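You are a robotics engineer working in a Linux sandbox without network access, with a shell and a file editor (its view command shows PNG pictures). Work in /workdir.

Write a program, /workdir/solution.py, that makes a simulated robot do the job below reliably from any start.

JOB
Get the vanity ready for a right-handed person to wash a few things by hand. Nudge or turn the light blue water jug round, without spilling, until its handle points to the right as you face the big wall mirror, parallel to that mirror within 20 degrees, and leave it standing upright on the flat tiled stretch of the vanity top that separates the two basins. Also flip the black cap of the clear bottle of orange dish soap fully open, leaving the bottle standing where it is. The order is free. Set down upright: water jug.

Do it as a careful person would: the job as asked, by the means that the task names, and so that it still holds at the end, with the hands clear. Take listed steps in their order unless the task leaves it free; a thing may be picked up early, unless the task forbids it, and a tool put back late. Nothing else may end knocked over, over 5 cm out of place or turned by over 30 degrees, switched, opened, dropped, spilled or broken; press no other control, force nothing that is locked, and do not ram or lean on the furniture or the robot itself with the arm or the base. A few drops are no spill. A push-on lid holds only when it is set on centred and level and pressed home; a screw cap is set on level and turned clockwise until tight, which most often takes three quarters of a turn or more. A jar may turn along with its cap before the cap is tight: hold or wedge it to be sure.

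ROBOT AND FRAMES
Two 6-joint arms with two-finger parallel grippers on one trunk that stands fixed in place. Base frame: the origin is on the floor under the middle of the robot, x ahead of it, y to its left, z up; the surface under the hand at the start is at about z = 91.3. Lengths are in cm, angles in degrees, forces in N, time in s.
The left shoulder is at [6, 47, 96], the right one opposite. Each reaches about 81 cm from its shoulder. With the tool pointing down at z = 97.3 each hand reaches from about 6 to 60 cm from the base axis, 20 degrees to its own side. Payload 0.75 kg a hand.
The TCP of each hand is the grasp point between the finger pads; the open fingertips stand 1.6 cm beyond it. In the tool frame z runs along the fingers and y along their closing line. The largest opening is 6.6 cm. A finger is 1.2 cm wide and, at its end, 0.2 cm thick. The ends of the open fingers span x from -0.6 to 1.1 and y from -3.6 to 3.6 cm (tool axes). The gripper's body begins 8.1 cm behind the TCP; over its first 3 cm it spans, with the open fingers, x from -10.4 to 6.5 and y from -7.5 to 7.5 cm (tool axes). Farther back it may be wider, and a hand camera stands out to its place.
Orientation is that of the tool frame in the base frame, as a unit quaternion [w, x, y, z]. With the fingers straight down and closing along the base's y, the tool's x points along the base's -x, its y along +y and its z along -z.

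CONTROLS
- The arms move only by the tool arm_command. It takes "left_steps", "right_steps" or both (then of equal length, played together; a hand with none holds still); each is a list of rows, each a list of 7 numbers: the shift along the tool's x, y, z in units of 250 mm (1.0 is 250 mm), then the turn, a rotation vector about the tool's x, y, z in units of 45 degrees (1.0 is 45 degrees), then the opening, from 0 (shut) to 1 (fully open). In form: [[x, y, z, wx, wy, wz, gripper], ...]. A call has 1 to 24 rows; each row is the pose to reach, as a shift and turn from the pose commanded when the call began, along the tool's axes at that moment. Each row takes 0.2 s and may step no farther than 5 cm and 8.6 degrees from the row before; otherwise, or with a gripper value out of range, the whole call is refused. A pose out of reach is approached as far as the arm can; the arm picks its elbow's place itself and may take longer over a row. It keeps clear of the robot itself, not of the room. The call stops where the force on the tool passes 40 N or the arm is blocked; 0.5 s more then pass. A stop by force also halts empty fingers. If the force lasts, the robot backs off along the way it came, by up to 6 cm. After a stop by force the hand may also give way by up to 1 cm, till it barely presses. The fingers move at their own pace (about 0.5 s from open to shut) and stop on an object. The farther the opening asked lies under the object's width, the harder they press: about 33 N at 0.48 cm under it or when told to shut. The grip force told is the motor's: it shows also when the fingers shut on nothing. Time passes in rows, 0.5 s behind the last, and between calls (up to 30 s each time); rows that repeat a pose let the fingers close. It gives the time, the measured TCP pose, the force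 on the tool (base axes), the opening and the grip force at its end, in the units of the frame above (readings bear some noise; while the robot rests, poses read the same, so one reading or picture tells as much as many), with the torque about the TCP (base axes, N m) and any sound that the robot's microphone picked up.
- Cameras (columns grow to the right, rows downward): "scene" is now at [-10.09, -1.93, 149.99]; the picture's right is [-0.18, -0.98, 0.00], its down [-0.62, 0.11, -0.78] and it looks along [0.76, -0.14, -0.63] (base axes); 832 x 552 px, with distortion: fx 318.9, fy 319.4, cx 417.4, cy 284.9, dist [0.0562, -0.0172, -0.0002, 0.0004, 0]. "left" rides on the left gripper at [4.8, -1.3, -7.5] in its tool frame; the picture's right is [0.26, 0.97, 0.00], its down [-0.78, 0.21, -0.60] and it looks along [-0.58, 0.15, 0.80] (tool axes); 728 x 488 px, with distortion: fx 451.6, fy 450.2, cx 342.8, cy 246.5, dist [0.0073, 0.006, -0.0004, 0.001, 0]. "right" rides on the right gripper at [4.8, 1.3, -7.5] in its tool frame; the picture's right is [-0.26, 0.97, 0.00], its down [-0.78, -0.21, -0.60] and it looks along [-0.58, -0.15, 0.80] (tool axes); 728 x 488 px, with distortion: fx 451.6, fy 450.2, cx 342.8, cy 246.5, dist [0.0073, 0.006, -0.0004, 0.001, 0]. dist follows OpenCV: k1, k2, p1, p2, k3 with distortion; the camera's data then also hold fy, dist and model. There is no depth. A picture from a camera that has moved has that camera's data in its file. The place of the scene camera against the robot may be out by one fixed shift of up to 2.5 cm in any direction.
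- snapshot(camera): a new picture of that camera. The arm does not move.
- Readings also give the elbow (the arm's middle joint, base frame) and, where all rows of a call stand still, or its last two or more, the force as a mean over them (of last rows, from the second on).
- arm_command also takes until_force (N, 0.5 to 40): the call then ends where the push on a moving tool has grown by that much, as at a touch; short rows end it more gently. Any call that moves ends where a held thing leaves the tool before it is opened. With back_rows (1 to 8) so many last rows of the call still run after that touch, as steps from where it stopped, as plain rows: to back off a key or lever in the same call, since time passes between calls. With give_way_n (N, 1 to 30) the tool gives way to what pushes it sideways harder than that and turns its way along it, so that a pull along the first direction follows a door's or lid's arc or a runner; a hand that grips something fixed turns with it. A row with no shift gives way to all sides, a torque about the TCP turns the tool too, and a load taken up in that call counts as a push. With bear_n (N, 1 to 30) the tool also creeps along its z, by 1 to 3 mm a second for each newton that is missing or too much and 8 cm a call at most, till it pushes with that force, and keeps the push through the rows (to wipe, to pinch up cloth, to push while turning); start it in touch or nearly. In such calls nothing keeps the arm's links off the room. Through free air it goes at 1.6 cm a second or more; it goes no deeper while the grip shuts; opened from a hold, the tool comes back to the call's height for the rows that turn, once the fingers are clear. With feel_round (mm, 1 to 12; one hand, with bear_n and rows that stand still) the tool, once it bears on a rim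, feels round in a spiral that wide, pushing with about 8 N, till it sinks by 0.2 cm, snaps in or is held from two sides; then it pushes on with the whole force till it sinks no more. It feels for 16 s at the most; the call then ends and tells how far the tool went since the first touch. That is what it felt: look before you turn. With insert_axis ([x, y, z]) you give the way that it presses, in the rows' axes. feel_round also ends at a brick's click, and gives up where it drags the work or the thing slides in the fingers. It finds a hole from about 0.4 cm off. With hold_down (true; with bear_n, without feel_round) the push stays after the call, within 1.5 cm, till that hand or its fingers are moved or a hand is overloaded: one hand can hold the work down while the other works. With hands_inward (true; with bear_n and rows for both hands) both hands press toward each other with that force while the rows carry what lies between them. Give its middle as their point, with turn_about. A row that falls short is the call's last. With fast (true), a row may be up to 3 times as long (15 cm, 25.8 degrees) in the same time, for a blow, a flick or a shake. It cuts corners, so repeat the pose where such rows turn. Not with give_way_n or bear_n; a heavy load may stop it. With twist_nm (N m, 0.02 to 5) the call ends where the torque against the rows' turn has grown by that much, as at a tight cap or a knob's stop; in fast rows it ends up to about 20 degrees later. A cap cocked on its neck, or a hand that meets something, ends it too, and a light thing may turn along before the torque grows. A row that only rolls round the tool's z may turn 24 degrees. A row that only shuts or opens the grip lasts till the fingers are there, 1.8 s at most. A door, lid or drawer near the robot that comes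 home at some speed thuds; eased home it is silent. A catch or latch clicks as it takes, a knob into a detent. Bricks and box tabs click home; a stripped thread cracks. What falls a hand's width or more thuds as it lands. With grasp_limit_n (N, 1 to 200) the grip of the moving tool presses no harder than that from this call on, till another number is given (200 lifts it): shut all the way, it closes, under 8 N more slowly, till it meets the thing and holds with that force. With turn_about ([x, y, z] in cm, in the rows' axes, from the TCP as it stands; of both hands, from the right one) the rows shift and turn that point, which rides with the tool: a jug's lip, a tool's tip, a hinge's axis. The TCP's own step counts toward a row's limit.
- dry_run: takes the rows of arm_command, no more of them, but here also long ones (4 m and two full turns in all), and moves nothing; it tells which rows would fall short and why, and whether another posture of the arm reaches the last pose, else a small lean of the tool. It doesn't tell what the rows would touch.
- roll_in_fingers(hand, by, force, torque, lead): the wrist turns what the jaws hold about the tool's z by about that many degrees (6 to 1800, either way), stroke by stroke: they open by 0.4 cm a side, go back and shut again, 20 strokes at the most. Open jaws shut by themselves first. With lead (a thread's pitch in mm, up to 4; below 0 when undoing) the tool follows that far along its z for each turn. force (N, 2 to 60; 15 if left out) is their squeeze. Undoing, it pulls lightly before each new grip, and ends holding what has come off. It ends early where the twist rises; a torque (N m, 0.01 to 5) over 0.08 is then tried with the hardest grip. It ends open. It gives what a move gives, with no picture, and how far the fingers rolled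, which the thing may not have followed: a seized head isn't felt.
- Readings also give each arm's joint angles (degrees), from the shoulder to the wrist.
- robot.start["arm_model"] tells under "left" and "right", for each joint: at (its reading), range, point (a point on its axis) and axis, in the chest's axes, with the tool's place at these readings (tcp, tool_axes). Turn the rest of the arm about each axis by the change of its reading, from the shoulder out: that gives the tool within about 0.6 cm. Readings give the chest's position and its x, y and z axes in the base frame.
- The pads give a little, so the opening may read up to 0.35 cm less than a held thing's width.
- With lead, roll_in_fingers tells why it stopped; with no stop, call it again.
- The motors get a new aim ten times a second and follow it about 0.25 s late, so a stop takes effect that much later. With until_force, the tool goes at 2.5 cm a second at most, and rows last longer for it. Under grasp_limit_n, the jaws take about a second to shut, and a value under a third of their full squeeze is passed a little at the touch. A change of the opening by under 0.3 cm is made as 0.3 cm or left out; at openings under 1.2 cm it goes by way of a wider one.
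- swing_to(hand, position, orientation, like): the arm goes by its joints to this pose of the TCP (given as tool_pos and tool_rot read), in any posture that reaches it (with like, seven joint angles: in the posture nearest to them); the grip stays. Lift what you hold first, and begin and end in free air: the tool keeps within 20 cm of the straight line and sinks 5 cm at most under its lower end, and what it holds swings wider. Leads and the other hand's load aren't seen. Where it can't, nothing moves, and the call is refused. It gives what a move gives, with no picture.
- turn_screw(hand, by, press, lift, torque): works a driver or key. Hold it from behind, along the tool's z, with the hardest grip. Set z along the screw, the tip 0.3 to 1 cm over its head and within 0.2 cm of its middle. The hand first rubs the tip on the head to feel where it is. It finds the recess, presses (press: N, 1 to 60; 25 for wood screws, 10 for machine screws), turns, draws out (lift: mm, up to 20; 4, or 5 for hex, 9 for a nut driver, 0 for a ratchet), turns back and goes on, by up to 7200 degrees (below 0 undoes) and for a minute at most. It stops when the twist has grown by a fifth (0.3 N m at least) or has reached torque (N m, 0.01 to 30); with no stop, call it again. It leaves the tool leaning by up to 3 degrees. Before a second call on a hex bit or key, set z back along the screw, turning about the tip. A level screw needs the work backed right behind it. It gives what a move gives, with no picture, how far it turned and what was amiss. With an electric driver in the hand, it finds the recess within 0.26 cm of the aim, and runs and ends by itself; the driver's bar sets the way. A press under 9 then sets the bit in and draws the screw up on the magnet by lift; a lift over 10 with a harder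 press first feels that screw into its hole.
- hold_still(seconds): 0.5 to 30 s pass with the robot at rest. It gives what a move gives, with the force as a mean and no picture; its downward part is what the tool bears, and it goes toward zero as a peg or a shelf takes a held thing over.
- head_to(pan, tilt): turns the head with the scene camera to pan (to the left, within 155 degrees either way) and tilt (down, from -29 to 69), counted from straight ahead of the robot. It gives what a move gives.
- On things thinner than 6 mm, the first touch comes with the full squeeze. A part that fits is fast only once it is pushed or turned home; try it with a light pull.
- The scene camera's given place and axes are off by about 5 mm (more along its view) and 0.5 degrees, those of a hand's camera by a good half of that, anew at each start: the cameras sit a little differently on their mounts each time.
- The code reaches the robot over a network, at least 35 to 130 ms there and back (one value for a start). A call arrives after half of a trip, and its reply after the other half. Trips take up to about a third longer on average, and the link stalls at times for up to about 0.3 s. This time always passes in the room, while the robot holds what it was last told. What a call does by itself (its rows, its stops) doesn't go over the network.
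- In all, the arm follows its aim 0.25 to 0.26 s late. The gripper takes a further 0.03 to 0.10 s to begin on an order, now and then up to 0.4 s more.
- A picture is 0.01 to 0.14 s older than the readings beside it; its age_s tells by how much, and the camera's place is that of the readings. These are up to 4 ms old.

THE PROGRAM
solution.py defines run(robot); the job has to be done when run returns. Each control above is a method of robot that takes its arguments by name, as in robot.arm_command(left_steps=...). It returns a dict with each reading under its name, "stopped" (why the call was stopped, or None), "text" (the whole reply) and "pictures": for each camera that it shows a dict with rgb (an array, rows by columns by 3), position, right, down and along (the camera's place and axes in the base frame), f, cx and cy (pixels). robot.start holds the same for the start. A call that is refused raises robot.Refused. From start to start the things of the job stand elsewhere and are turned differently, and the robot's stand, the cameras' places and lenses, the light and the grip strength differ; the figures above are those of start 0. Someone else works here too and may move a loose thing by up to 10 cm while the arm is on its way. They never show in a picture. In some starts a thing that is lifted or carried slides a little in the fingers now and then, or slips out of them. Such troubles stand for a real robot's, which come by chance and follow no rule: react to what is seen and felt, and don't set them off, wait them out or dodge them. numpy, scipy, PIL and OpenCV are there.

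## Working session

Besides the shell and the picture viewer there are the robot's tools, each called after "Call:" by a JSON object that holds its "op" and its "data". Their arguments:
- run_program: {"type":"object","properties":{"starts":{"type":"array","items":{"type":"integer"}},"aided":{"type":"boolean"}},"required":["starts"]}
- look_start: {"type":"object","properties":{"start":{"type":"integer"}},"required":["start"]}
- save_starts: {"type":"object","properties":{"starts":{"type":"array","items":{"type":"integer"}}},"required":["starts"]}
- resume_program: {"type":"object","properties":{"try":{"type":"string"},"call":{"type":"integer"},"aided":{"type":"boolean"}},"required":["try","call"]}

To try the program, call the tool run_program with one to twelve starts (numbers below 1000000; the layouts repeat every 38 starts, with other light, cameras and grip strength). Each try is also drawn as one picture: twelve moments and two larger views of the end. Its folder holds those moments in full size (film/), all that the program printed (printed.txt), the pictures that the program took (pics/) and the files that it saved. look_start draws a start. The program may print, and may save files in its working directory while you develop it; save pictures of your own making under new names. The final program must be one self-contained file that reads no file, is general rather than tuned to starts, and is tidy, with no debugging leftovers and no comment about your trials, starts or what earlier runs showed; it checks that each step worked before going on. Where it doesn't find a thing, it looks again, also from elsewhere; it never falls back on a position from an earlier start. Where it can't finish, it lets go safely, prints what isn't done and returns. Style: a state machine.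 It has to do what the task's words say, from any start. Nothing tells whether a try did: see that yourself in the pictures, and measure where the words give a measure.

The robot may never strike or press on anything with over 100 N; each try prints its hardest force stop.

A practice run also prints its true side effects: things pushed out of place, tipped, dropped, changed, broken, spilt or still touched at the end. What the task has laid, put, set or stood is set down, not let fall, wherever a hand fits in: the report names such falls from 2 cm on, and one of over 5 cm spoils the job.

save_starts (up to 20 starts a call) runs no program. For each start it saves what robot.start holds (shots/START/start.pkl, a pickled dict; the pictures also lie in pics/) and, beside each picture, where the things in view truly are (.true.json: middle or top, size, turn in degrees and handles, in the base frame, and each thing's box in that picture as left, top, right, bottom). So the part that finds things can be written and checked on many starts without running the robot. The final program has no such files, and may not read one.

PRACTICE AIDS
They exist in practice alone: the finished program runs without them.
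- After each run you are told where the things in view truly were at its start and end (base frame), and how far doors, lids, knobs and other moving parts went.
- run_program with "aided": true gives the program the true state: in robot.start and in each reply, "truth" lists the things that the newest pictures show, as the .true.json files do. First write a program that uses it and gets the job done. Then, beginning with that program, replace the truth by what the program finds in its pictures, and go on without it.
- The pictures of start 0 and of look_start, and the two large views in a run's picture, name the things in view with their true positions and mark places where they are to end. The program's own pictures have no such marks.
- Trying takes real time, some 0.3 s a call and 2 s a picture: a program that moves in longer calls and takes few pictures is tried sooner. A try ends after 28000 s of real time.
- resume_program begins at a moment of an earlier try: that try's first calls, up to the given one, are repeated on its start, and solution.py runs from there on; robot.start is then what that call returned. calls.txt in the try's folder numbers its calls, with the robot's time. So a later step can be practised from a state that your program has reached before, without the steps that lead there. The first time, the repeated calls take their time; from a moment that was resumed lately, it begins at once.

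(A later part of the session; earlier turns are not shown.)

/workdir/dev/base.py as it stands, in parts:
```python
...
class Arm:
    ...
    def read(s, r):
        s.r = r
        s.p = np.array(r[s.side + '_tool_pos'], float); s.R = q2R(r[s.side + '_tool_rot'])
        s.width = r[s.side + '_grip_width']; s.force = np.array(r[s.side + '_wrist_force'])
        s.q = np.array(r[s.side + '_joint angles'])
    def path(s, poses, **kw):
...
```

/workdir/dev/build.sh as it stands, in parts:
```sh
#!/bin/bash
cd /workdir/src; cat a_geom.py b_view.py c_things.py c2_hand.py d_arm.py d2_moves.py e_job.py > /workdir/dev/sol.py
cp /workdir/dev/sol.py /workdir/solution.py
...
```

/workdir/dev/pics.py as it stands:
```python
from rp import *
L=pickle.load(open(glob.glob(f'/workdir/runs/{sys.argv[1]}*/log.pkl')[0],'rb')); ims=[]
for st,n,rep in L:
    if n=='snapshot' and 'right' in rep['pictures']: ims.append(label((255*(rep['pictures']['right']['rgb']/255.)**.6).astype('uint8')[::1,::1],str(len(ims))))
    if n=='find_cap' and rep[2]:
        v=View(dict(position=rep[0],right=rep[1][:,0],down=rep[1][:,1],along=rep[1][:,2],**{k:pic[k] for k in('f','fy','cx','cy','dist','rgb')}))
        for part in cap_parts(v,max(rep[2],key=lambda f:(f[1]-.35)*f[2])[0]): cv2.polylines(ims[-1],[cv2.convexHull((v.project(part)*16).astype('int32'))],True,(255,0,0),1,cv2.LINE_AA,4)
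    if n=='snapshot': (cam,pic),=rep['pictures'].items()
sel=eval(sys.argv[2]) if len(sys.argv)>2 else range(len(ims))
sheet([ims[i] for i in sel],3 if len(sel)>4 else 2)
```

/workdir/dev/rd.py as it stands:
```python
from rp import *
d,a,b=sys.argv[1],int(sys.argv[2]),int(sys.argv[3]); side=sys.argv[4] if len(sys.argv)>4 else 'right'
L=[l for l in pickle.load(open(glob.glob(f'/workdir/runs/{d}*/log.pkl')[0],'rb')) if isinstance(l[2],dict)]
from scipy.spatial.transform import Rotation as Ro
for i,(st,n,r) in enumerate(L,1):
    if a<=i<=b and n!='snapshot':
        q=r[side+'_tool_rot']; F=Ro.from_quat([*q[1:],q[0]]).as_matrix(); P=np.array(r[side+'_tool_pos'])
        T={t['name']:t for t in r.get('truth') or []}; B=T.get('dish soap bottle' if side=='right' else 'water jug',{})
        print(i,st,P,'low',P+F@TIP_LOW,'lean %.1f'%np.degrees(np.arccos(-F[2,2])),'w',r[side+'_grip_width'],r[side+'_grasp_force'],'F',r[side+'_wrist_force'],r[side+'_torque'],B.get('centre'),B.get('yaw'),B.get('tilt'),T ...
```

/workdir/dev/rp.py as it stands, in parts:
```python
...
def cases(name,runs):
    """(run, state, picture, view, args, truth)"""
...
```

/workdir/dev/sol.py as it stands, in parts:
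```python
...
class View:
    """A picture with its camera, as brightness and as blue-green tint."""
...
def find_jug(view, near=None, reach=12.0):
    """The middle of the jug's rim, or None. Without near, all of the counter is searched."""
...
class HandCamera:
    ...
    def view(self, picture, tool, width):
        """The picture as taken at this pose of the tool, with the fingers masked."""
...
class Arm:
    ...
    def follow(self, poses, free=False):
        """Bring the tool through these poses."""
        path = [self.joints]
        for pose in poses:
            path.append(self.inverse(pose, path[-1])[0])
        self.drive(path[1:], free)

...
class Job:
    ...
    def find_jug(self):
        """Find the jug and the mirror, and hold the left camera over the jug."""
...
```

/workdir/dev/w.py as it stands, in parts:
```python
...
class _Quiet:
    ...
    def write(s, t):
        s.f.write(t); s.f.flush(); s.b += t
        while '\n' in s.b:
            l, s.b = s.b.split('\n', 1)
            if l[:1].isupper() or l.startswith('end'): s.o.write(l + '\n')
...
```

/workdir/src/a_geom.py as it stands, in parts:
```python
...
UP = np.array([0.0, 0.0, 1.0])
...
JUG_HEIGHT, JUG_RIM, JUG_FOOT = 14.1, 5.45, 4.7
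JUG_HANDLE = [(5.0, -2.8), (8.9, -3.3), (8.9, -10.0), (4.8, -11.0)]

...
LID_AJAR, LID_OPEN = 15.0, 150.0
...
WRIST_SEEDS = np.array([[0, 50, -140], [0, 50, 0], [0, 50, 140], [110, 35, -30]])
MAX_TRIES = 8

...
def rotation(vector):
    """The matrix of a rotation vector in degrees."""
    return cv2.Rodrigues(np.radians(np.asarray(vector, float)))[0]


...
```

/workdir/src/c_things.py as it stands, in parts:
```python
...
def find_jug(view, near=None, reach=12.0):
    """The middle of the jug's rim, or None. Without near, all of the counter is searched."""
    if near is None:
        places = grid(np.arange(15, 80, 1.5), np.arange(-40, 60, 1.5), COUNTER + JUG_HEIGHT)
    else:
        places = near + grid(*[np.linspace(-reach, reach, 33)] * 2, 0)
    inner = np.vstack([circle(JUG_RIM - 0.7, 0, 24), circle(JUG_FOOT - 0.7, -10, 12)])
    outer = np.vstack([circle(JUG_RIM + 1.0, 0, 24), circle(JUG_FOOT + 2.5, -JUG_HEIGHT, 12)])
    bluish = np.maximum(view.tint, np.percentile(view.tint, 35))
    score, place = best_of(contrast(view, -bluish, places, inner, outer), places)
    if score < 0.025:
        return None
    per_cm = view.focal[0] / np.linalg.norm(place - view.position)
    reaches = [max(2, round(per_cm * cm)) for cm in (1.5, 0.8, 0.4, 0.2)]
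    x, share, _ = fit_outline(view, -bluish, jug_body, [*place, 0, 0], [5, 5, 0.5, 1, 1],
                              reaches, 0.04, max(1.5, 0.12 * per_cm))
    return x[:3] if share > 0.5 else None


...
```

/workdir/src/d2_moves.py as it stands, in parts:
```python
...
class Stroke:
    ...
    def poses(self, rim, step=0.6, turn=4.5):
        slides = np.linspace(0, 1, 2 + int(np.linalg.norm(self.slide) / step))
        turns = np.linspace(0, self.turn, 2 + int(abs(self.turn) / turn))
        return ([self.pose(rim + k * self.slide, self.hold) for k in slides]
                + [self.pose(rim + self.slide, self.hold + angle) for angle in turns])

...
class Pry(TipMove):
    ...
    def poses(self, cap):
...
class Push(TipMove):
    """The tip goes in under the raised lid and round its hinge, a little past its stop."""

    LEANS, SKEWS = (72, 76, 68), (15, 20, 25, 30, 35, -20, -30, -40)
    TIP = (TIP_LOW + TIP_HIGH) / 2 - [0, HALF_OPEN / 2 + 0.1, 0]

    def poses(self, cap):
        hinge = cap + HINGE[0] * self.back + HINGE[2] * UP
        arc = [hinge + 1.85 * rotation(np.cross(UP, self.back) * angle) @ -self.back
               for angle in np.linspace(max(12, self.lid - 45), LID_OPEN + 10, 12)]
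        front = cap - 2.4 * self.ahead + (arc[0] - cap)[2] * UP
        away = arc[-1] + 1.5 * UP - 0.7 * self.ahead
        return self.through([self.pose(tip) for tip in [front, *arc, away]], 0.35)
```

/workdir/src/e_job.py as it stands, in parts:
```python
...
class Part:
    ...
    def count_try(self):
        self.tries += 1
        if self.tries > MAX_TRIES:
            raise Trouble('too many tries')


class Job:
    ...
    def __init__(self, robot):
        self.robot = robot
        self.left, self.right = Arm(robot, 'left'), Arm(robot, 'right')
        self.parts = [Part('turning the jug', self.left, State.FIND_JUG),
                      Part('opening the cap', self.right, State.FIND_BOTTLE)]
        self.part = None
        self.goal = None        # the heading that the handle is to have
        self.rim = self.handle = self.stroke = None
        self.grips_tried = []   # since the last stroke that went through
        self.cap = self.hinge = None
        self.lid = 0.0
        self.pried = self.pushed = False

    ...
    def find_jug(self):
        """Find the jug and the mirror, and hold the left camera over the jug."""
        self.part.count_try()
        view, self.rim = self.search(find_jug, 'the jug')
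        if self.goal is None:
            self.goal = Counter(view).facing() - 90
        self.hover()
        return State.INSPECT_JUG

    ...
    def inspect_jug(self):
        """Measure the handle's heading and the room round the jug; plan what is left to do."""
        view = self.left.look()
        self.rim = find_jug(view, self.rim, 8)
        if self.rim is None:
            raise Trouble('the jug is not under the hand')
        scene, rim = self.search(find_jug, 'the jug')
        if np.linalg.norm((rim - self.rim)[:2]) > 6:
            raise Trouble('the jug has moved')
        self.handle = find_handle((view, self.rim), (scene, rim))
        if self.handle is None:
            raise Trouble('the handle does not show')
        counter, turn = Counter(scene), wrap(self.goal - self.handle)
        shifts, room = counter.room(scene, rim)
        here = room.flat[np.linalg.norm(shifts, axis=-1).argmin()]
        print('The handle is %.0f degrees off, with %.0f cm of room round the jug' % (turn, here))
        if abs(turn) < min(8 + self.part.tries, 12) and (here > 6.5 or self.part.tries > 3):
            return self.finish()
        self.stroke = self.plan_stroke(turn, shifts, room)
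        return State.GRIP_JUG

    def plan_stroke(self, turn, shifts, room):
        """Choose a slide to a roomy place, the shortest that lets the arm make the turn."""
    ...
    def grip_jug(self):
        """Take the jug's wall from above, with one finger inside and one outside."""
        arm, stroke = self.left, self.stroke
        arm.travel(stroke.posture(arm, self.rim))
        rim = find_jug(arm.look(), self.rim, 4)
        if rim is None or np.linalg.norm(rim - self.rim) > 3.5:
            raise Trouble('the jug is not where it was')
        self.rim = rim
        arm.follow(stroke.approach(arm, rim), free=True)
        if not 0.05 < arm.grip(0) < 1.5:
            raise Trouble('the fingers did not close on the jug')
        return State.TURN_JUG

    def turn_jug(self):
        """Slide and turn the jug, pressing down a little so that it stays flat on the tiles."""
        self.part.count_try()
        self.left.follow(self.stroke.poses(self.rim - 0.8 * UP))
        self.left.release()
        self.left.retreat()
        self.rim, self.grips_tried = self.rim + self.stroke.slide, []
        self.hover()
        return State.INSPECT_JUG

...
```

View /workdir/view/a.png

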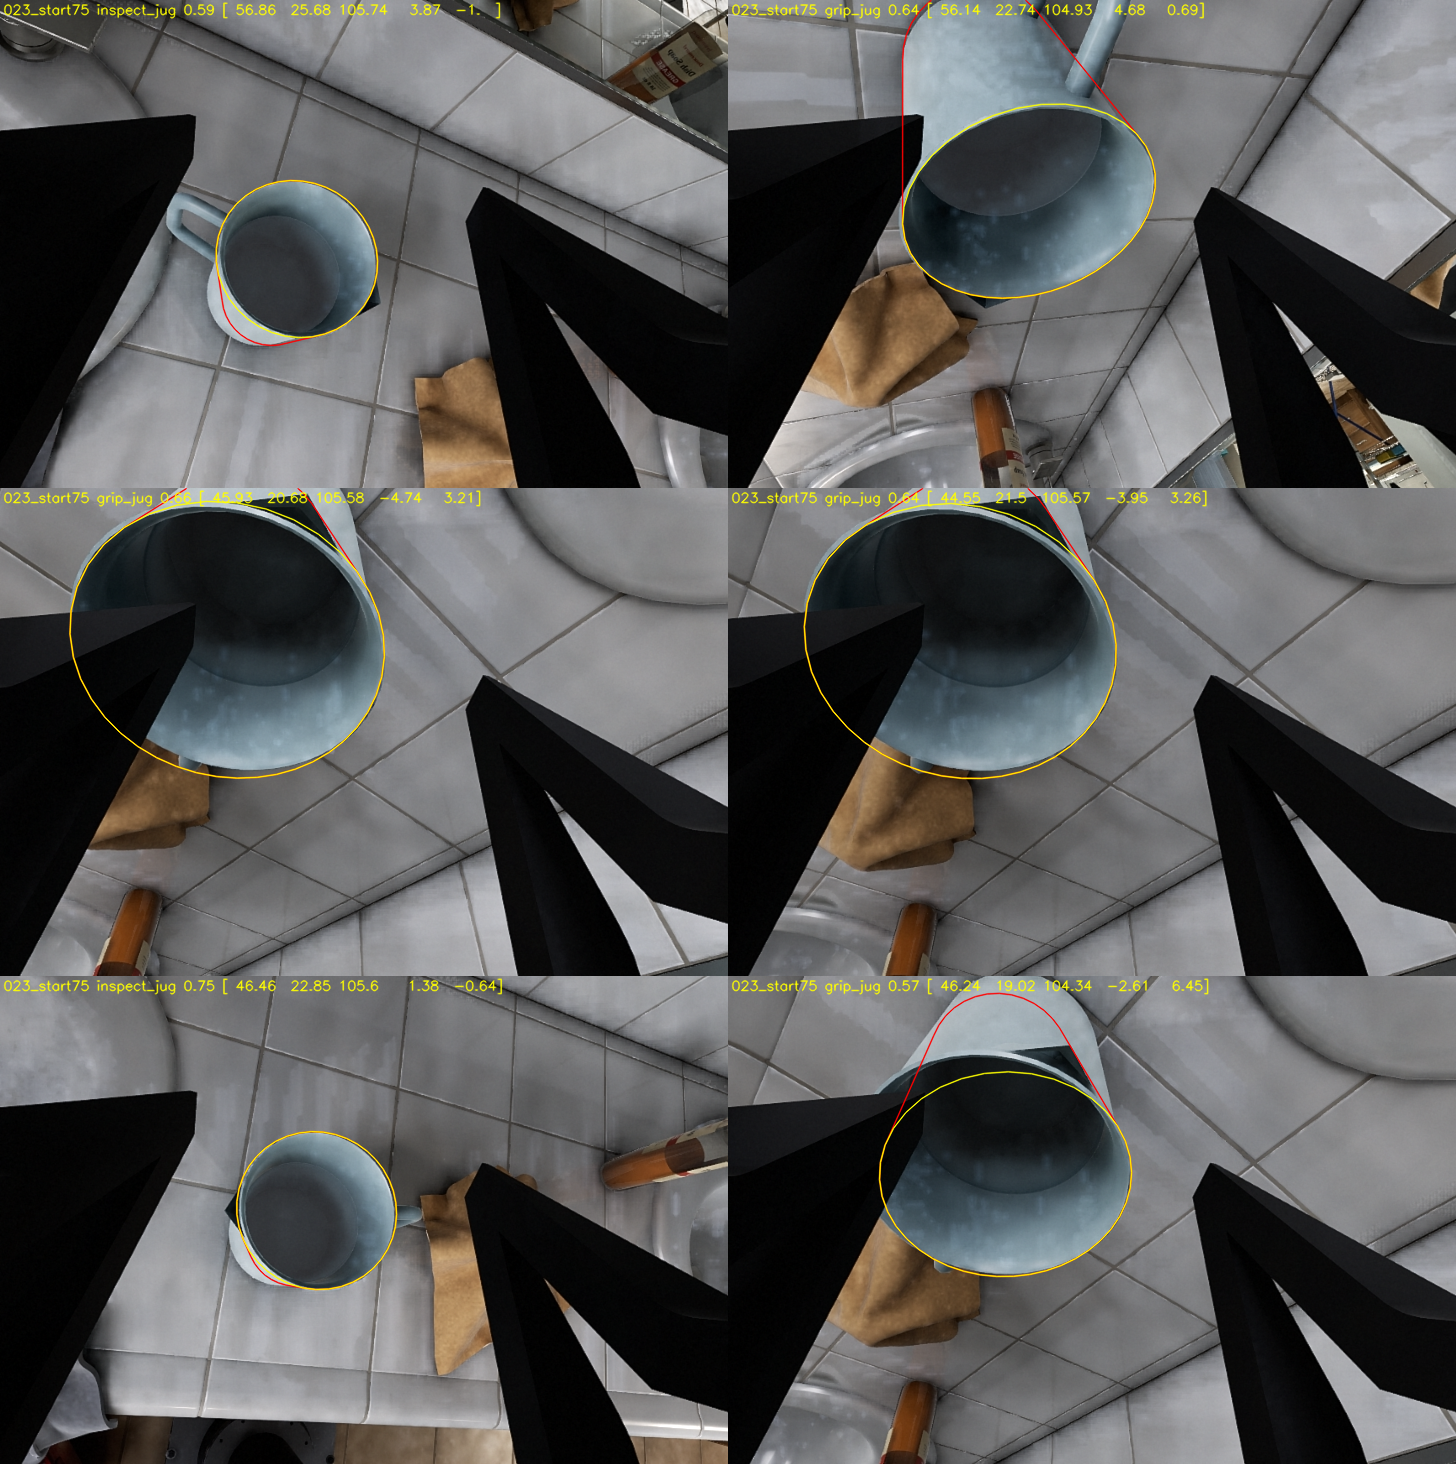

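```bash
cd /workdir/dev; cat > jf.py <<'E'
from rp import *
from multiprocessing import Pool
runs=sorted(os.path.basename(p) for p in glob.glob('/workdir/runs/023*'))
C=[(r,st,cam,v,args,T) for r,st,cam,pic,v,args,T in cases('find_jug',runs) if cam=='left']
C+=[(r,'scene','scene',View(p),(),{'water jug':j}) for r,p,j,rim,f in pickle.load(open('/tmp/hb.pkl','rb'))[::2]]
fo=sol.fit_outline
def ev(cfg):
    spread,cms,pct=cfg; out=[]
    for r,st,cam,v,args,T in C:
        F=[]
        def rec(view,image,model,guess,sp,reaches,step,slack):
            per=view.focal[0]/np.linalg.norm(np.array(guess[:3])-view.position)
            x=fo(view,-np.maximum(view.tint,np.percentile(view.tint,pct)),model,guess,spread,[max(2,round(per*c)) for c in cms],step,slack); F.append(x); return x
        sol.fit_outline=rec; sol.find_jug(v,*args); out.append((st,F[0][1],F[0][0],T['water jug']))
    s=''
    for k in('inspect_jug','grip_jug','scene'):
        a=np.sort([o[1] for o in out if o[0]==k]); s+=f' {k} {a[:5]} med {np.median(a):.2f}'
    z=np.array([o[2][2] for o in out if o[0]=='scene'])
    return f'{cfg} {s} scene z sd {z.std():.2f}'
with Pool(2) as p:
    for l in p.imap(ev,[([5,5,.5,1,1],(1.5,.8,.4,.2),35),([5,5,1,3,3],(1.5,.8,.4,.2),35),([5,5,.5,3,3],(1.5,1.2,.8,.8,.4,.2),35),([5,5,.5,1,1],(1.5,1.2,.8,.8,.4,.2),35),([5,5,.5,3,3],(2,1.5,1.2,.8,.6,.4,.2),35),([5,5,.5,3,3],(1.5,1.2,.8,.8,.4,.2),50)]): print(l,flush=True)
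E
OMP_NUM_THREADS=1 python3 jf.py
```

```text
([5, 5, 0.5, 1, 1], (1.5, 0.8, 0.4, 0.2), 35)  inspect_jug [0.59 0.67 0.7  0.71 0.75] med 0.92 grip_jug [0.57 0.64 0.64 0.66 0.84] med 0.88 scene [0.56 0.66 0.66 0.66 0.68] med 0.82 scene z sd 0.37
([5, 5, 1, 3, 3], (1.5, 0.8, 0.4, 0.2), 35)  inspect_jug [0.57 0.69 0.7  0.74 0.84] med 0.91 grip_jug [0.59 0.64 0.65 0.65 0.84] med 0.89 scene [0.67 0.68 0.68 0.68 0.71] med 0.83 scene z sd 0.49
([5, 5, 0.5, 3, 3], (1.5, 1.2, 0.8, 0.8, 0.4, 0.2), 35)  inspect_jug [0.55 0.69 0.72 0.73 0.8 ] med 0.88 grip_jug [0.58 0.6  0.66 0.66 0.84] med 0.89 scene [0.65 0.68 0.69 0.7  0.7 ] med 0.81 scene z sd 0.35
([5, 5, 0.5, 1, 1], (1.5, 1.2, 0.8, 0.8, 0.4, 0.2), 35)  inspect_jug [0.55 0.67 0.71 0.73 0.75] med 0.92 grip_jug [0.58 0.63 0.64 0.66 0.84] med 0.89 scene [0.57 0.65 0.66 0.68 0.68] med 0.82 scene z sd 0.37
([5, 5, 0.5, 3, 3], (2, 1.5, 1.2, 0.8, 0.6, 0.4, 0.2), 35)  inspect_jug [0.55 0.7  0.72 0.72 0.74] med 0.91 grip_jug [0.57 0.66 0.68 0.7  0.84] med 0.88 scene [0.66 0.69 0.7  0.7  0.71] med 0.81 scene z sd 0.35
([5, 5, 0.5, 3, 3], (1.5, 1.2, 0.8, 0.8, 0.4, 0.2), 50)  inspect_jug [0.55 0.69 0.71 0.73 0.8 ] med 0.88 grip_jug [0.58 0.59 0.66 0.66 0.84] med 0.89 scene [0.64 0.68 0.7  0.7  0.7 ] med 0.82 scene z sd 0.35
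```

```bash
cd /workdir; grep -v "force" runs/023_start75/full.txt | sed 's/J\[.* B\[/B[/' | cut -c1-210 | sed -n '100,$p'; cd dev; python3 rd.py 023_start75 98 140 | cut -c1-200; python3 pics.py 023_start75 "[4,5,7,8,10,11]"
```

```text
   gloss from 36: 0.288 at 27, others 0.030
pry_lid t=261 call 101
   find_cap [ 61.91 -25.53 109.11  -5.58  -0.59  28.12  -0.34] share 1.00  | B[62.8, -26.2, 100.8] y-62.0 t0 L-0.0
   place 2 moves, miss [ 0.11 -0.18  0.14] askew 1.1
   find_cap [ 61.82 -25.11 109.18  -5.76  -0.39  26.65   0.01] share 1.00  | B[62.8, -26.2, 100.8] y-62.0 t0 L-0.0
   place 6 moves, miss [-0.01  0.03 -0.07] askew 0.9
check_lid t=299 call 118
   find_cap [ 62.85 -25.48 108.76  -1.41  -2.29  27.78  86.  ] share 0.93 [(-15, 31), (31, 27), (64, 32), (86, 71), (87, 71), (163, 25)] | B[62.8, -26.2, 100.8] y-62.0 t0 L87.6
The lid stands at 86 degrees
push_lid t=302 call 120
   find_cap [ 62.52 -25.98 109.38  -3.99  -1.85  31.47  83.34] share 0.97  | B[62.8, -26.2, 100.8] y-62.0 t0 L87.6
   place 1 moves, miss [-0.02  0.24 -0.2 ] askew 1.2
   find_cap [ 62.44 -25.87 109.38  -4.61  -1.98  30.7   81.7 ] share 0.95  | B[62.8, -26.2, 100.8] y-62.0 t0 L87.6
   place 1 moves, miss [-0.09  0.03 -0.13] askew 1.4
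check_lid t=323 call 127
   find_cap [ 62.97 -25.5  108.7   -1.01  -1.77  27.72  98.51] share 0.92 [(-9, 28), (29, 25), (67, 25), (99, 67), (99, 66), (142, 41)] | B[62.8, -26.2, 100.8] y-62.0 t0 L101.5
The lid stands at 99 degrees
push_lid t=328 call 129
   find_cap [ 62.53 -26.   109.37  -4.19  -2.07  30.92  90.45] share 0.96  | B[62.8, -26.2, 100.8] y-62.0 t0 L101.5
   place 1 moves, miss [-0.06  0.    0.07] askew 0.5
   find_cap [ 62.54 -25.88 109.38  -3.48  -2.62  31.18  92.04] share 0.89  | B[62.8, -26.2, 100.8] y-62.0 t0 L101.5
   place 1 moves, miss [-0.02  0.01 -0.09] askew 0.5
check_lid t=351 call 137
   find_cap [ 62.96 -25.44 108.73  -0.65  -1.2   31.73 154.59] share 0.80 [(-4, 32), (29, 25), (68, 25), (87, 28), (150, 50), (155, 50)] | B[62.8, -26.2, 100.8] y-62.0 t0 L150.0
The lid stands at 155 degrees
review t=368 call 141
   find_bottle [ 63.5 -24.5 110.3]
NOT done: turning the jug
Done: opening the cap
end t=368
98 find_tab [ 60.42 -27.94 116.43] low [ 61.89 -27.39 116.05] lean 67.4 w 6.6 0.0 F [12.9, 2.9, 1.7] [0.03, 0.18, 0.03] [62.8, -26.2, 100.8] -62.0 0 -0.0
99 find_tab [ 61.17 -27.14 114.08] low [ 62.46 -26.72 113.2 ] lean 65.8 w 6.6 0.2 F [-5.6, -3.2, -0.9] [0.22, -0.25, 0.06] [62.8, -26.2, 100.8] -62.0 0 -0.0
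100 find_tab [ 61.16 -27.   114.  ] low [ 62.46 -26.62 113.12] lean 65.8 w 6.6 0.1 F [0.2, 1.2, 6.0] [-0.23, 0.39, -0.11] [62.8, -26.2, 100.8] -62.0 0 -0.0
102 pry_lid [ 54.25 -24.85 117.21] low [ 55.38 -23.73 116.93] lean 73.2 w 3.2 0.0 F [12.0, 4.7, 1.2] [0.09, -0.07, -0.19] [62.8, -26.2, 100.8] -62.0 0 -0.0
103 pry_lid [ 56.9  -29.07 114.33] low [ 58.4  -28.47 114.29] lean 88.5 w 3.2 0.1 F [0.9, 1.7, 5.9] [-0.24, 0.23, -0.24] [62.8, -26.2, 100.8] -62.0 0 -0.0
104 pry_lid [ 56.92 -29.09 114.28] low [ 58.42 -28.49 114.24] lean 88.5 w 3.2 0.2 F [-0.3, 2.1, 7.0] [-0.22, 0.25, -0.27] [62.8, -26.2, 100.8] -62.0 0 -0.0
106 pry_lid [ 58.41 -28.3  111.31] low [ 59.91 -27.7  111.26] lean 88.5 w 3.2 0.1 F [-11.6, -4.6, 0.2] [-0.28, 0.32, -0.17] [62.8, -26.2, 100.8] -62.0 0 -0.0
107 pry_lid [ 58.44 -28.1  111.4 ] low [ 59.95 -27.51 111.35] lean 88.2 w 3.2 0.1 F [3.8, -0.3, -5.7] [-0.2, 0.26, -0.15] [62.8, -26.2, 100.8] -62.0 0 -0.0
109 pry_lid [ 58.91 -27.1  111.57] low [ 60.42 -26.51 111.52] lean 88.4 w 3.2 0.0 F [-12.9, -6.7, -1.5] [0.12, -0.29, 0.27] [62.8, -26.2, 100.8] -62.0 0 -0.0
110 pry_lid [ 58.8  -27.14 111.22] low [ 60.31 -26.55 111.16] lean 88.0 w 3.2 0.0 F [0.8, 0.9, 2.9] [0.2, -0.23, 0.1] [62.8, -26.2, 100.8] -62.0 0 -0.0
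111 pry_lid [ 58.95 -27.38 111.5 ] low [ 60.46 -26.8  111.44] lean 87.9 w 3.2 0.2 F [3.4, 0.6, -6.4] [-0.14, 0.08, -0.05] [62.8, -26.2, 100.8] -62.0 0 -0.0
112 pry_lid [ 58.77 -27.38 111.26] low [ 60.27 -26.77 111.22] lean 88.6 w 3.2 0.0 F [0.9, 1.9, 5.6] [-0.19, 0.37, -0.32] [62.8, -26.2, 100.8] -62.0 0 -0.0
113 pry_lid [ 58.84 -27.21 111.22] low [ 60.34 -26.6  111.18] lean 88.7 w 3.2 0.1 F [-12.7, -5.4, -1.5] [0.11, -0.22, 0.19] [62.8, -26.2, 100.8] -62.0 0 -0.0
114 pry_lid [ 58.79 -27.14 111.39] low [ 60.29 -26.54 111.34] lean 88.4 w 3.2 0.1 F [1.3, -0.1, -9.6] [0.24, -0.29, 0.18] [62.8, -26.2, 100.8] -62.0 0 -0.0
115 pry_lid [ 60.59 -27.57 110.81] low [ 62.06 -26.91 110.63] lean 89.6 w 3.16 0.2 F [-12.1, -2.1, 1.4] [0.09, 0.08, -0.14] [62.9, -26.2, 100.8] -62.0 0 87.6
116 pry_lid [ 59.6  -28.75 111.15] low [ 61.03 -28.03 110.91] lean 89.1 w 3.2 0.2 F [15.6, 6.4, -2.3] [-0.11, 0.33, -0.27] [62.8, -26.2, 100.8] -62.0 0 87.6
117 pry_lid [ 59.33 -28.97 111.14] low [ 60.76 -28.25 110.9 ] lean 89.0 w 3.2 0.1 F [14.6, 4.3, -1.6] [-0.11, 0.31, -0.33] [62.8, -26.2, 100.8] -62.0 0 87.6
118 pry_lid [ 55.62 -31.07 115.64] low [ 57.05 -30.35 115.41] lean 89.6 w 3.2 0.1 F [12.8, 2.5, -2.7] [0.23, -0.31, 0.25] [62.8, -26.2, 100.8] -62.0 0 87.6
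119 check_lid [ 62.1  -30.38 114.17] low [ 62.46 -28.84 113.81] lean 86.1 w 6.6 0.1 F [-20.8, 2.8, -3.6] [0.12, -0.08, -0.48] [62.8, -26.2, 100.8] -62.0 0 87.6
121 push_lid [ 58.18 -29.77 114.11] low [ 59.47 -28.92 113.61] lean 71.8 w 3.2 0.1 F [15.4, -0.6, 2.4] [0.01, 0.18, 0.41] [62.8, -26.2, 100.8] -62.0 0 87.6
123 push_lid [ 59.66 -28.67 112.64] low [ 60.94 -27.81 112.14] lean 71.7 w 3.2 0.1 F [-13.4, -3.6, -2.0] [-0.01, 0.12, 0.43] [62.8, -26.2, 100.8] -62.0 0 87.6
125 push_lid [ 60.03 -28.3  112.72] low [ 61.31 -27.44 112.21] lean 71.6 w 3.2 0.0 F [-13.6, -3.1, -2.6] [0.14, 0.12, 0.4] [62.8, -26.2, 100.8] -62.0 0 87.6
126 push_lid [ 64.12 -25.68 113.37] low [ 65.41 -24.84 112.86] lean 71.5 w 3.2 0.1 F [0.8, 2.7, -7.7] [0.1, -0.18, -0.38] [63.2, -26.0, 100.9] -62.0 3 98.5
127 push_lid [ 61.25 -28.22 118.57] low [ 62.54 -27.39 118.05] lean 71.1 w 3.2 0.0 F [1.4, 1.4, -6.3] [0.08, -0.24, -0.35] [62.8, -26.2, 100.8] -62.0 0 101.5
128 check_lid [ 62.65 -31.02 114.39] low [ 63.   -29.48 114.02] lean 85.7 w 6.6 0.1 F [-22.4, 3.4, -5.2] [-0.19, -0.03, -0.43] [62.8, -26.2, 100.8] -62.0 0 101.5
130 push_lid [ 58.39 -29.92 114.45] low [ 59.68 -29.09 113.95] lean 71.8 w 3.2 0.1 F [15.7, 0.6, 1.9] [0.16, 0.19, 0.38] [62.8, -26.2, 100.8] -62.0 0 101.5
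132 push_lid [ 59.62 -28.91 113.1 ] low [ 60.91 -28.07 112.6 ] lean 71.8 w 3.2 0.0 F [-13.7, -4.6, -1.8] [-0.06, 0.15, 0.46] [62.8, -26.2, 100.8] -62.0 0 101.5
134 push_lid [ 60.21 -28.38 113.07] low [ 61.5  -27.54 112.57] lean 72.0 w 3.2 0.0 F [-14.7, -3.8, -2.6] [0.15, 0.15, 0.41] [62.8, -26.2, 100.8] -62.0 0 101.5
135 push_lid [ 64.18 -25.67 113.38] low [ 65.47 -24.83 112.87] lean 71.5 w 3.2 0.1 F [1.5, 1.5, -7.3] [0.1, -0.21, -0.37] [62.8, -26.2, 100.8] -62.0 0 150.0
136 push_lid [ 64.19 -25.7  113.44] low [ 65.48 -24.86 112.93] lean 71.5 w 3.2 0.1 F [0.6, 2.5, -7.3] [0.06, -0.19, -0.37] [62.8, -26.2, 100.8] -62.0 0 150.0
137 push_lid [ 61.19 -28.22 118.88] low [ 62.48 -27.39 118.36] lean 71.2 w 3.2 0.1 F [1.9, 1.6, -8.1] [0.16, -0.22, -0.33] [62.8, -26.2, 100.8] -62.0 0 150.0
138 check_lid [ 62.73 -30.94 114.37] low [ 63.08 -29.4  114.  ] lean 85.8 w 6.6 0.1 F [-21.7, 3.0, -4.5] [-0.18, -0.05, -0.43] [62.8, -26.2, 100.8] -62.0 0 150.0
140 check_lid [ 31.54 -44.82 116.82] low [ 31.87 -44.66 115.24] lean 7.1 w 6.6 0.1 F [10.5, -1.8, 8.2] [0.03, -0.42, -0.03] [62.8, -26.2, 100.8] -62.0 0 150.0
```

View /workdir/view/a.png

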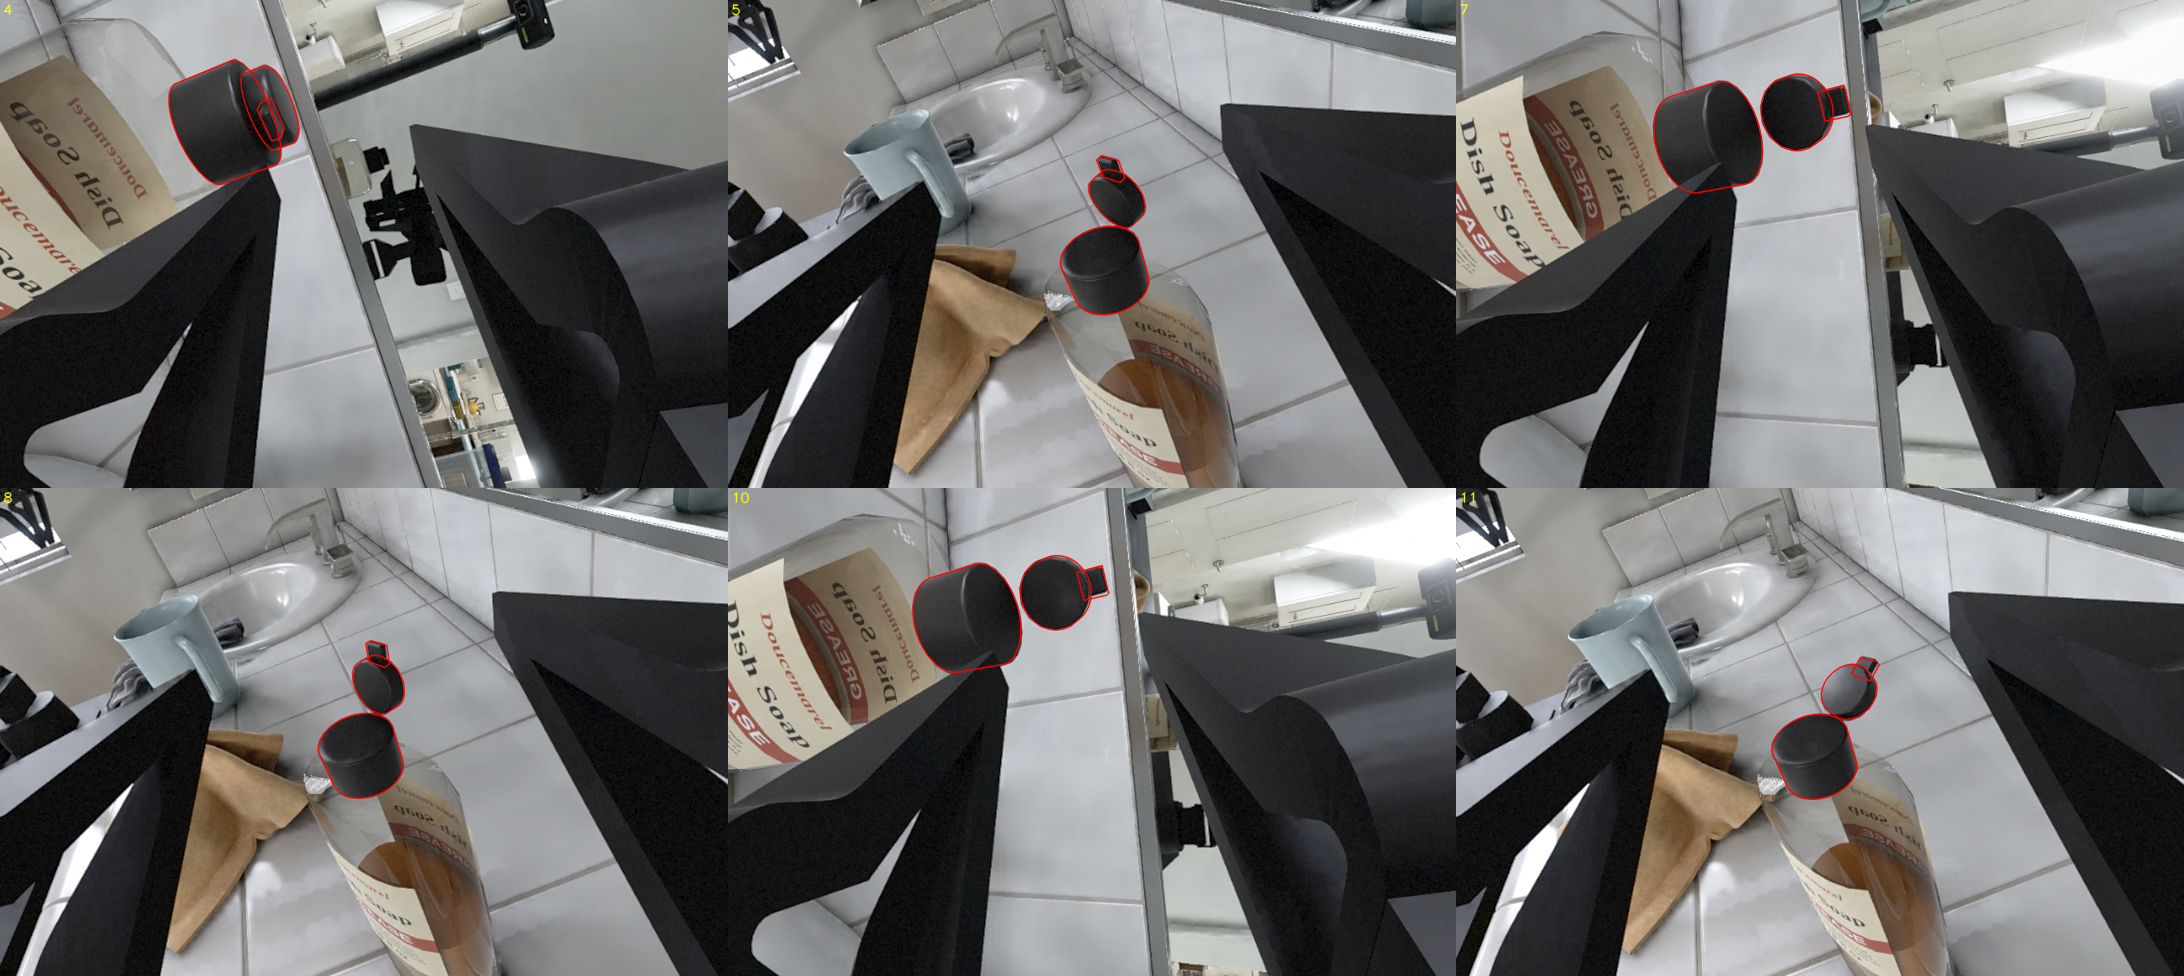

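```bash
cd /workdir/src; python3 - <<'E'
def sub(f,a,b):
    s=open(f).read(); assert s.count(a)==1,(f,a,s.count(a)); open(f,'w').write(s.replace(a,b))
sub('a_geom.py',"JUG_HANDLE = [(5.0, -2.8), (8.9, -3.3), (8.9, -10.0), (4.8, -11.0)]","JUG_HANDLE = [(5.0, -2.4), (9.1, -2.9), (9.1, -9.6), (4.8, -10.6)]")
sub('a_geom.py',"MAX_TRIES = 8","MAX_TRIES = 12")
sub('c_things.py',"for cm in (1.5, 0.8, 0.4, 0.2)]","for cm in (1.5, 1.1, 0.8, 0.4, 0.2)]")
sub('c_things.py',"[5, 5, 0.5, 1, 1],","[5, 5, 0.5, 3, 3],")
sub('c_things.py',"return x[:3] if share > 0.5 else None","return x[:3] if share > 0.45 else None")
sub('d2_moves.py','''        arc = [hinge + 1.85 * rotation(np.cross(UP, self.back) * angle) @ -self.back
               for angle in np.linspace(max(12, self.lid - 45), LID_OPEN + 10, 12)]''','''        arc = [hinge + 2.05 * rotation(np.cross(UP, self.back) * angle) @ -self.back
               for angle in np.linspace(np.clip(self.lid - 25, 11, 90), LID_OPEN + 10, 12)]''')
sub('d2_moves.py','''    """The tip goes in under the raised lid and round its hinge, a little past its stop."""''','''    """The tip goes in under the raised lid's edge and round its hinge, a little past its stop."""''')
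sub('e_job.py',"        self.grips_tried = []   # since the last stroke that went through\n","""        self.grips_tried = []   # since the last stroke that went through
        self.turned = 0.0       # by the stroke that is still to be judged
        self.lead = 0.0         # what short strokes have been seen to lose
""")
sub('e_job.py',"""        self.stroke = self.plan_stroke(turn, shifts, room)
""","""        if 0 < abs(self.turned) < 40:
            self.lead = np.clip(self.lead + turn, -15, 15)
        self.stroke, self.turned = self.plan_stroke(turn + self.lead, shifts, room), 0.0
""")
sub('e_job.py',"""        self.part.count_try()
        self.left.follow(self.stroke.poses(self.rim - 0.8 * UP))
""","""        self.left.follow(self.stroke.poses(self.rim - 0.8 * UP))
""")
sub('e_job.py',"""        self.rim, self.grips_tried = self.rim + self.stroke.slide, []
""","""        self.rim, self.turned, self.grips_tried = self.rim + self.stroke.slide, self.stroke.turn, []
""")
sub('e_job.py',"""        arm, stroke = self.left, self.stroke
""","""        self.part.count_try()
        arm, stroke = self.left, self.stroke
""")
E
cd ../dev; sed -i 's/MAX_TRIES/MAX_TRIES/' mock.py; bash build.sh w.py; OMP_NUM_THREADS=1 python3 mock.py "[(n,(0,0),db) for n in (0,14,23,24,12) for db in ((0,0),(-7,7),(7,-7),(7,7),(-7,-7))]" 2>&1 | cut -c1-220
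```

```text
(0, (0, 0), (0, 0)) 1s rows 256 tabview 44 [Pry skew 4] checkview 89 e72 [Push skew 15] low {'find_tab': 2.0} []
(0, (0, 0), (-7, 7)) 1s rows 262 tabview 54 [Pry skew 8] checkview 89 e92 [Push skew 20] low {'find_tab': 2.0} []
(0, (0, 0), (7, -7)) 1s rows 260 tabview 35 [Pry skew 4] checkview 79 e58 [Push skew 15] low {'find_tab': 2.0} []
(0, (0, 0), (7, 7)) 1s rows 267 tabview 47 [Pry skew 4] checkview 79 e61 [Push skew 15] low {'find_tab': 2.0} []
(0, (0, 0), (-7, -7)) 1s rows 255 tabview 39 [Pry skew 4] checkview 89 e89 [Push skew 15] low {'find_tab': 2.1} []
(14, (0, 0), (0, 0)) 1s rows 249 tabview 33 [Pry skew 4] checkview 79 e66 [Push skew 15] low {'find_tab': 1.7} []
(14, (0, 0), (-7, 7)) 1s rows 256 tabview 42 [Pry skew 4] checkview 89 e79 [Push skew 15] low {'find_tab': 1.7} []
(14, (0, 0), (7, -7)) 1s rows 395 tabview 26 [Pry skew 4] checkview -6 e93 [Push skew 15] low {'find_tab': 1.7} []
(14, (0, 0), (7, 7)) 1s rows 258 tabview 38 [Pry skew 4] checkview 69 e59 [Push skew 15] low {'find_tab': 1.7} []
(14, (0, 0), (-7, -7)) 1s rows 254 tabview 26 [Pry skew 4] checkview 89 e65 [Push skew 15] low {'find_tab': 1.7} []
(23, (0, 0), (0, 0)) 1s rows 266 tabview 49 [Pry skew 4] checkview 89 e74 [Push skew 15] low {'find_tab': 1.7} []
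(23, (0, 0), (-7, 7)) 2s rows 266 tabview 58 [Pry skew 12] checkview 89 e92 [Push skew 25] low {'find_tab': 1.7} []
(23, (0, 0), (7, -7)) 1s rows 256 tabview 40 [Pry skew 4] checkview 79 e63 [Push skew 15] low {'find_tab': 1.7} []
(23, (0, 0), (7, 7)) 2s rows 269 tabview 51 [Pry skew 12] checkview 79 e60 [Push skew 15] low {} []
(23, (0, 0), (-7, -7)) 1s rows 259 tabview 45 [Pry skew 4] checkview 89 e93 [Push skew 15] low {'find_tab': 1.7} []
(24, (0, 0), (0, 0)) 1s rows 256 tabview 34 [Pry skew 4] checkview 89 e66 [Push skew 15] low {'find_tab': 1.8} []
(24, (0, 0), (-7, 7)) 1s rows 258 tabview 44 [Pry skew 4] checkview 89 e92 [Push skew 15] low {'find_tab': 1.8} []
(24, (0, 0), (7, -7)) 1s rows 252 tabview 26 [Pry skew 4] checkview 69 e65 [Push skew 15] low {'find_tab': 1.8} []
(24, (0, 0), (7, 7)) 1s rows 258 tabview 39 [Pry skew 4] checkview 79 e62 [Push skew 15] low {'find_tab': 1.8} []
(24, (0, 0), (-7, -7)) 1s rows 258 tabview 27 [Pry skew 4] checkview 89 e80 [Push skew 15] low {'find_tab': 1.8} []
(12, (0, 0), (0, 0)) 2s rows 257 tabview 42 [Pry skew 4] checkview 79 e69 [Push skew 15] low {'find_tab': 2.2} []
(12, (0, 0), (-7, 7)) 1s rows 265 tabview 51 [Pry skew 4] checkview 89 e79 [Push skew 15] low {'find_tab': 2.2} []
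(12, (0, 0), (7, -7)) 1s rows 258 tabview 34 [Pry skew 4] checkview 69 e55 [Push skew 15] low {'find_tab': 2.2} []
(12, (0, 0), (7, 7)) 1s rows 244 tabview 43 [Pry skew 8] checkview 69 e56 [Push skew 15] low {'find_tab': 2.1} []
(12, (0, 0), (-7, -7)) 1s rows 258 tabview 37 [Pry skew 4] checkview 89 e75 [Push skew 15] low {'find_tab': 2.2} []
```

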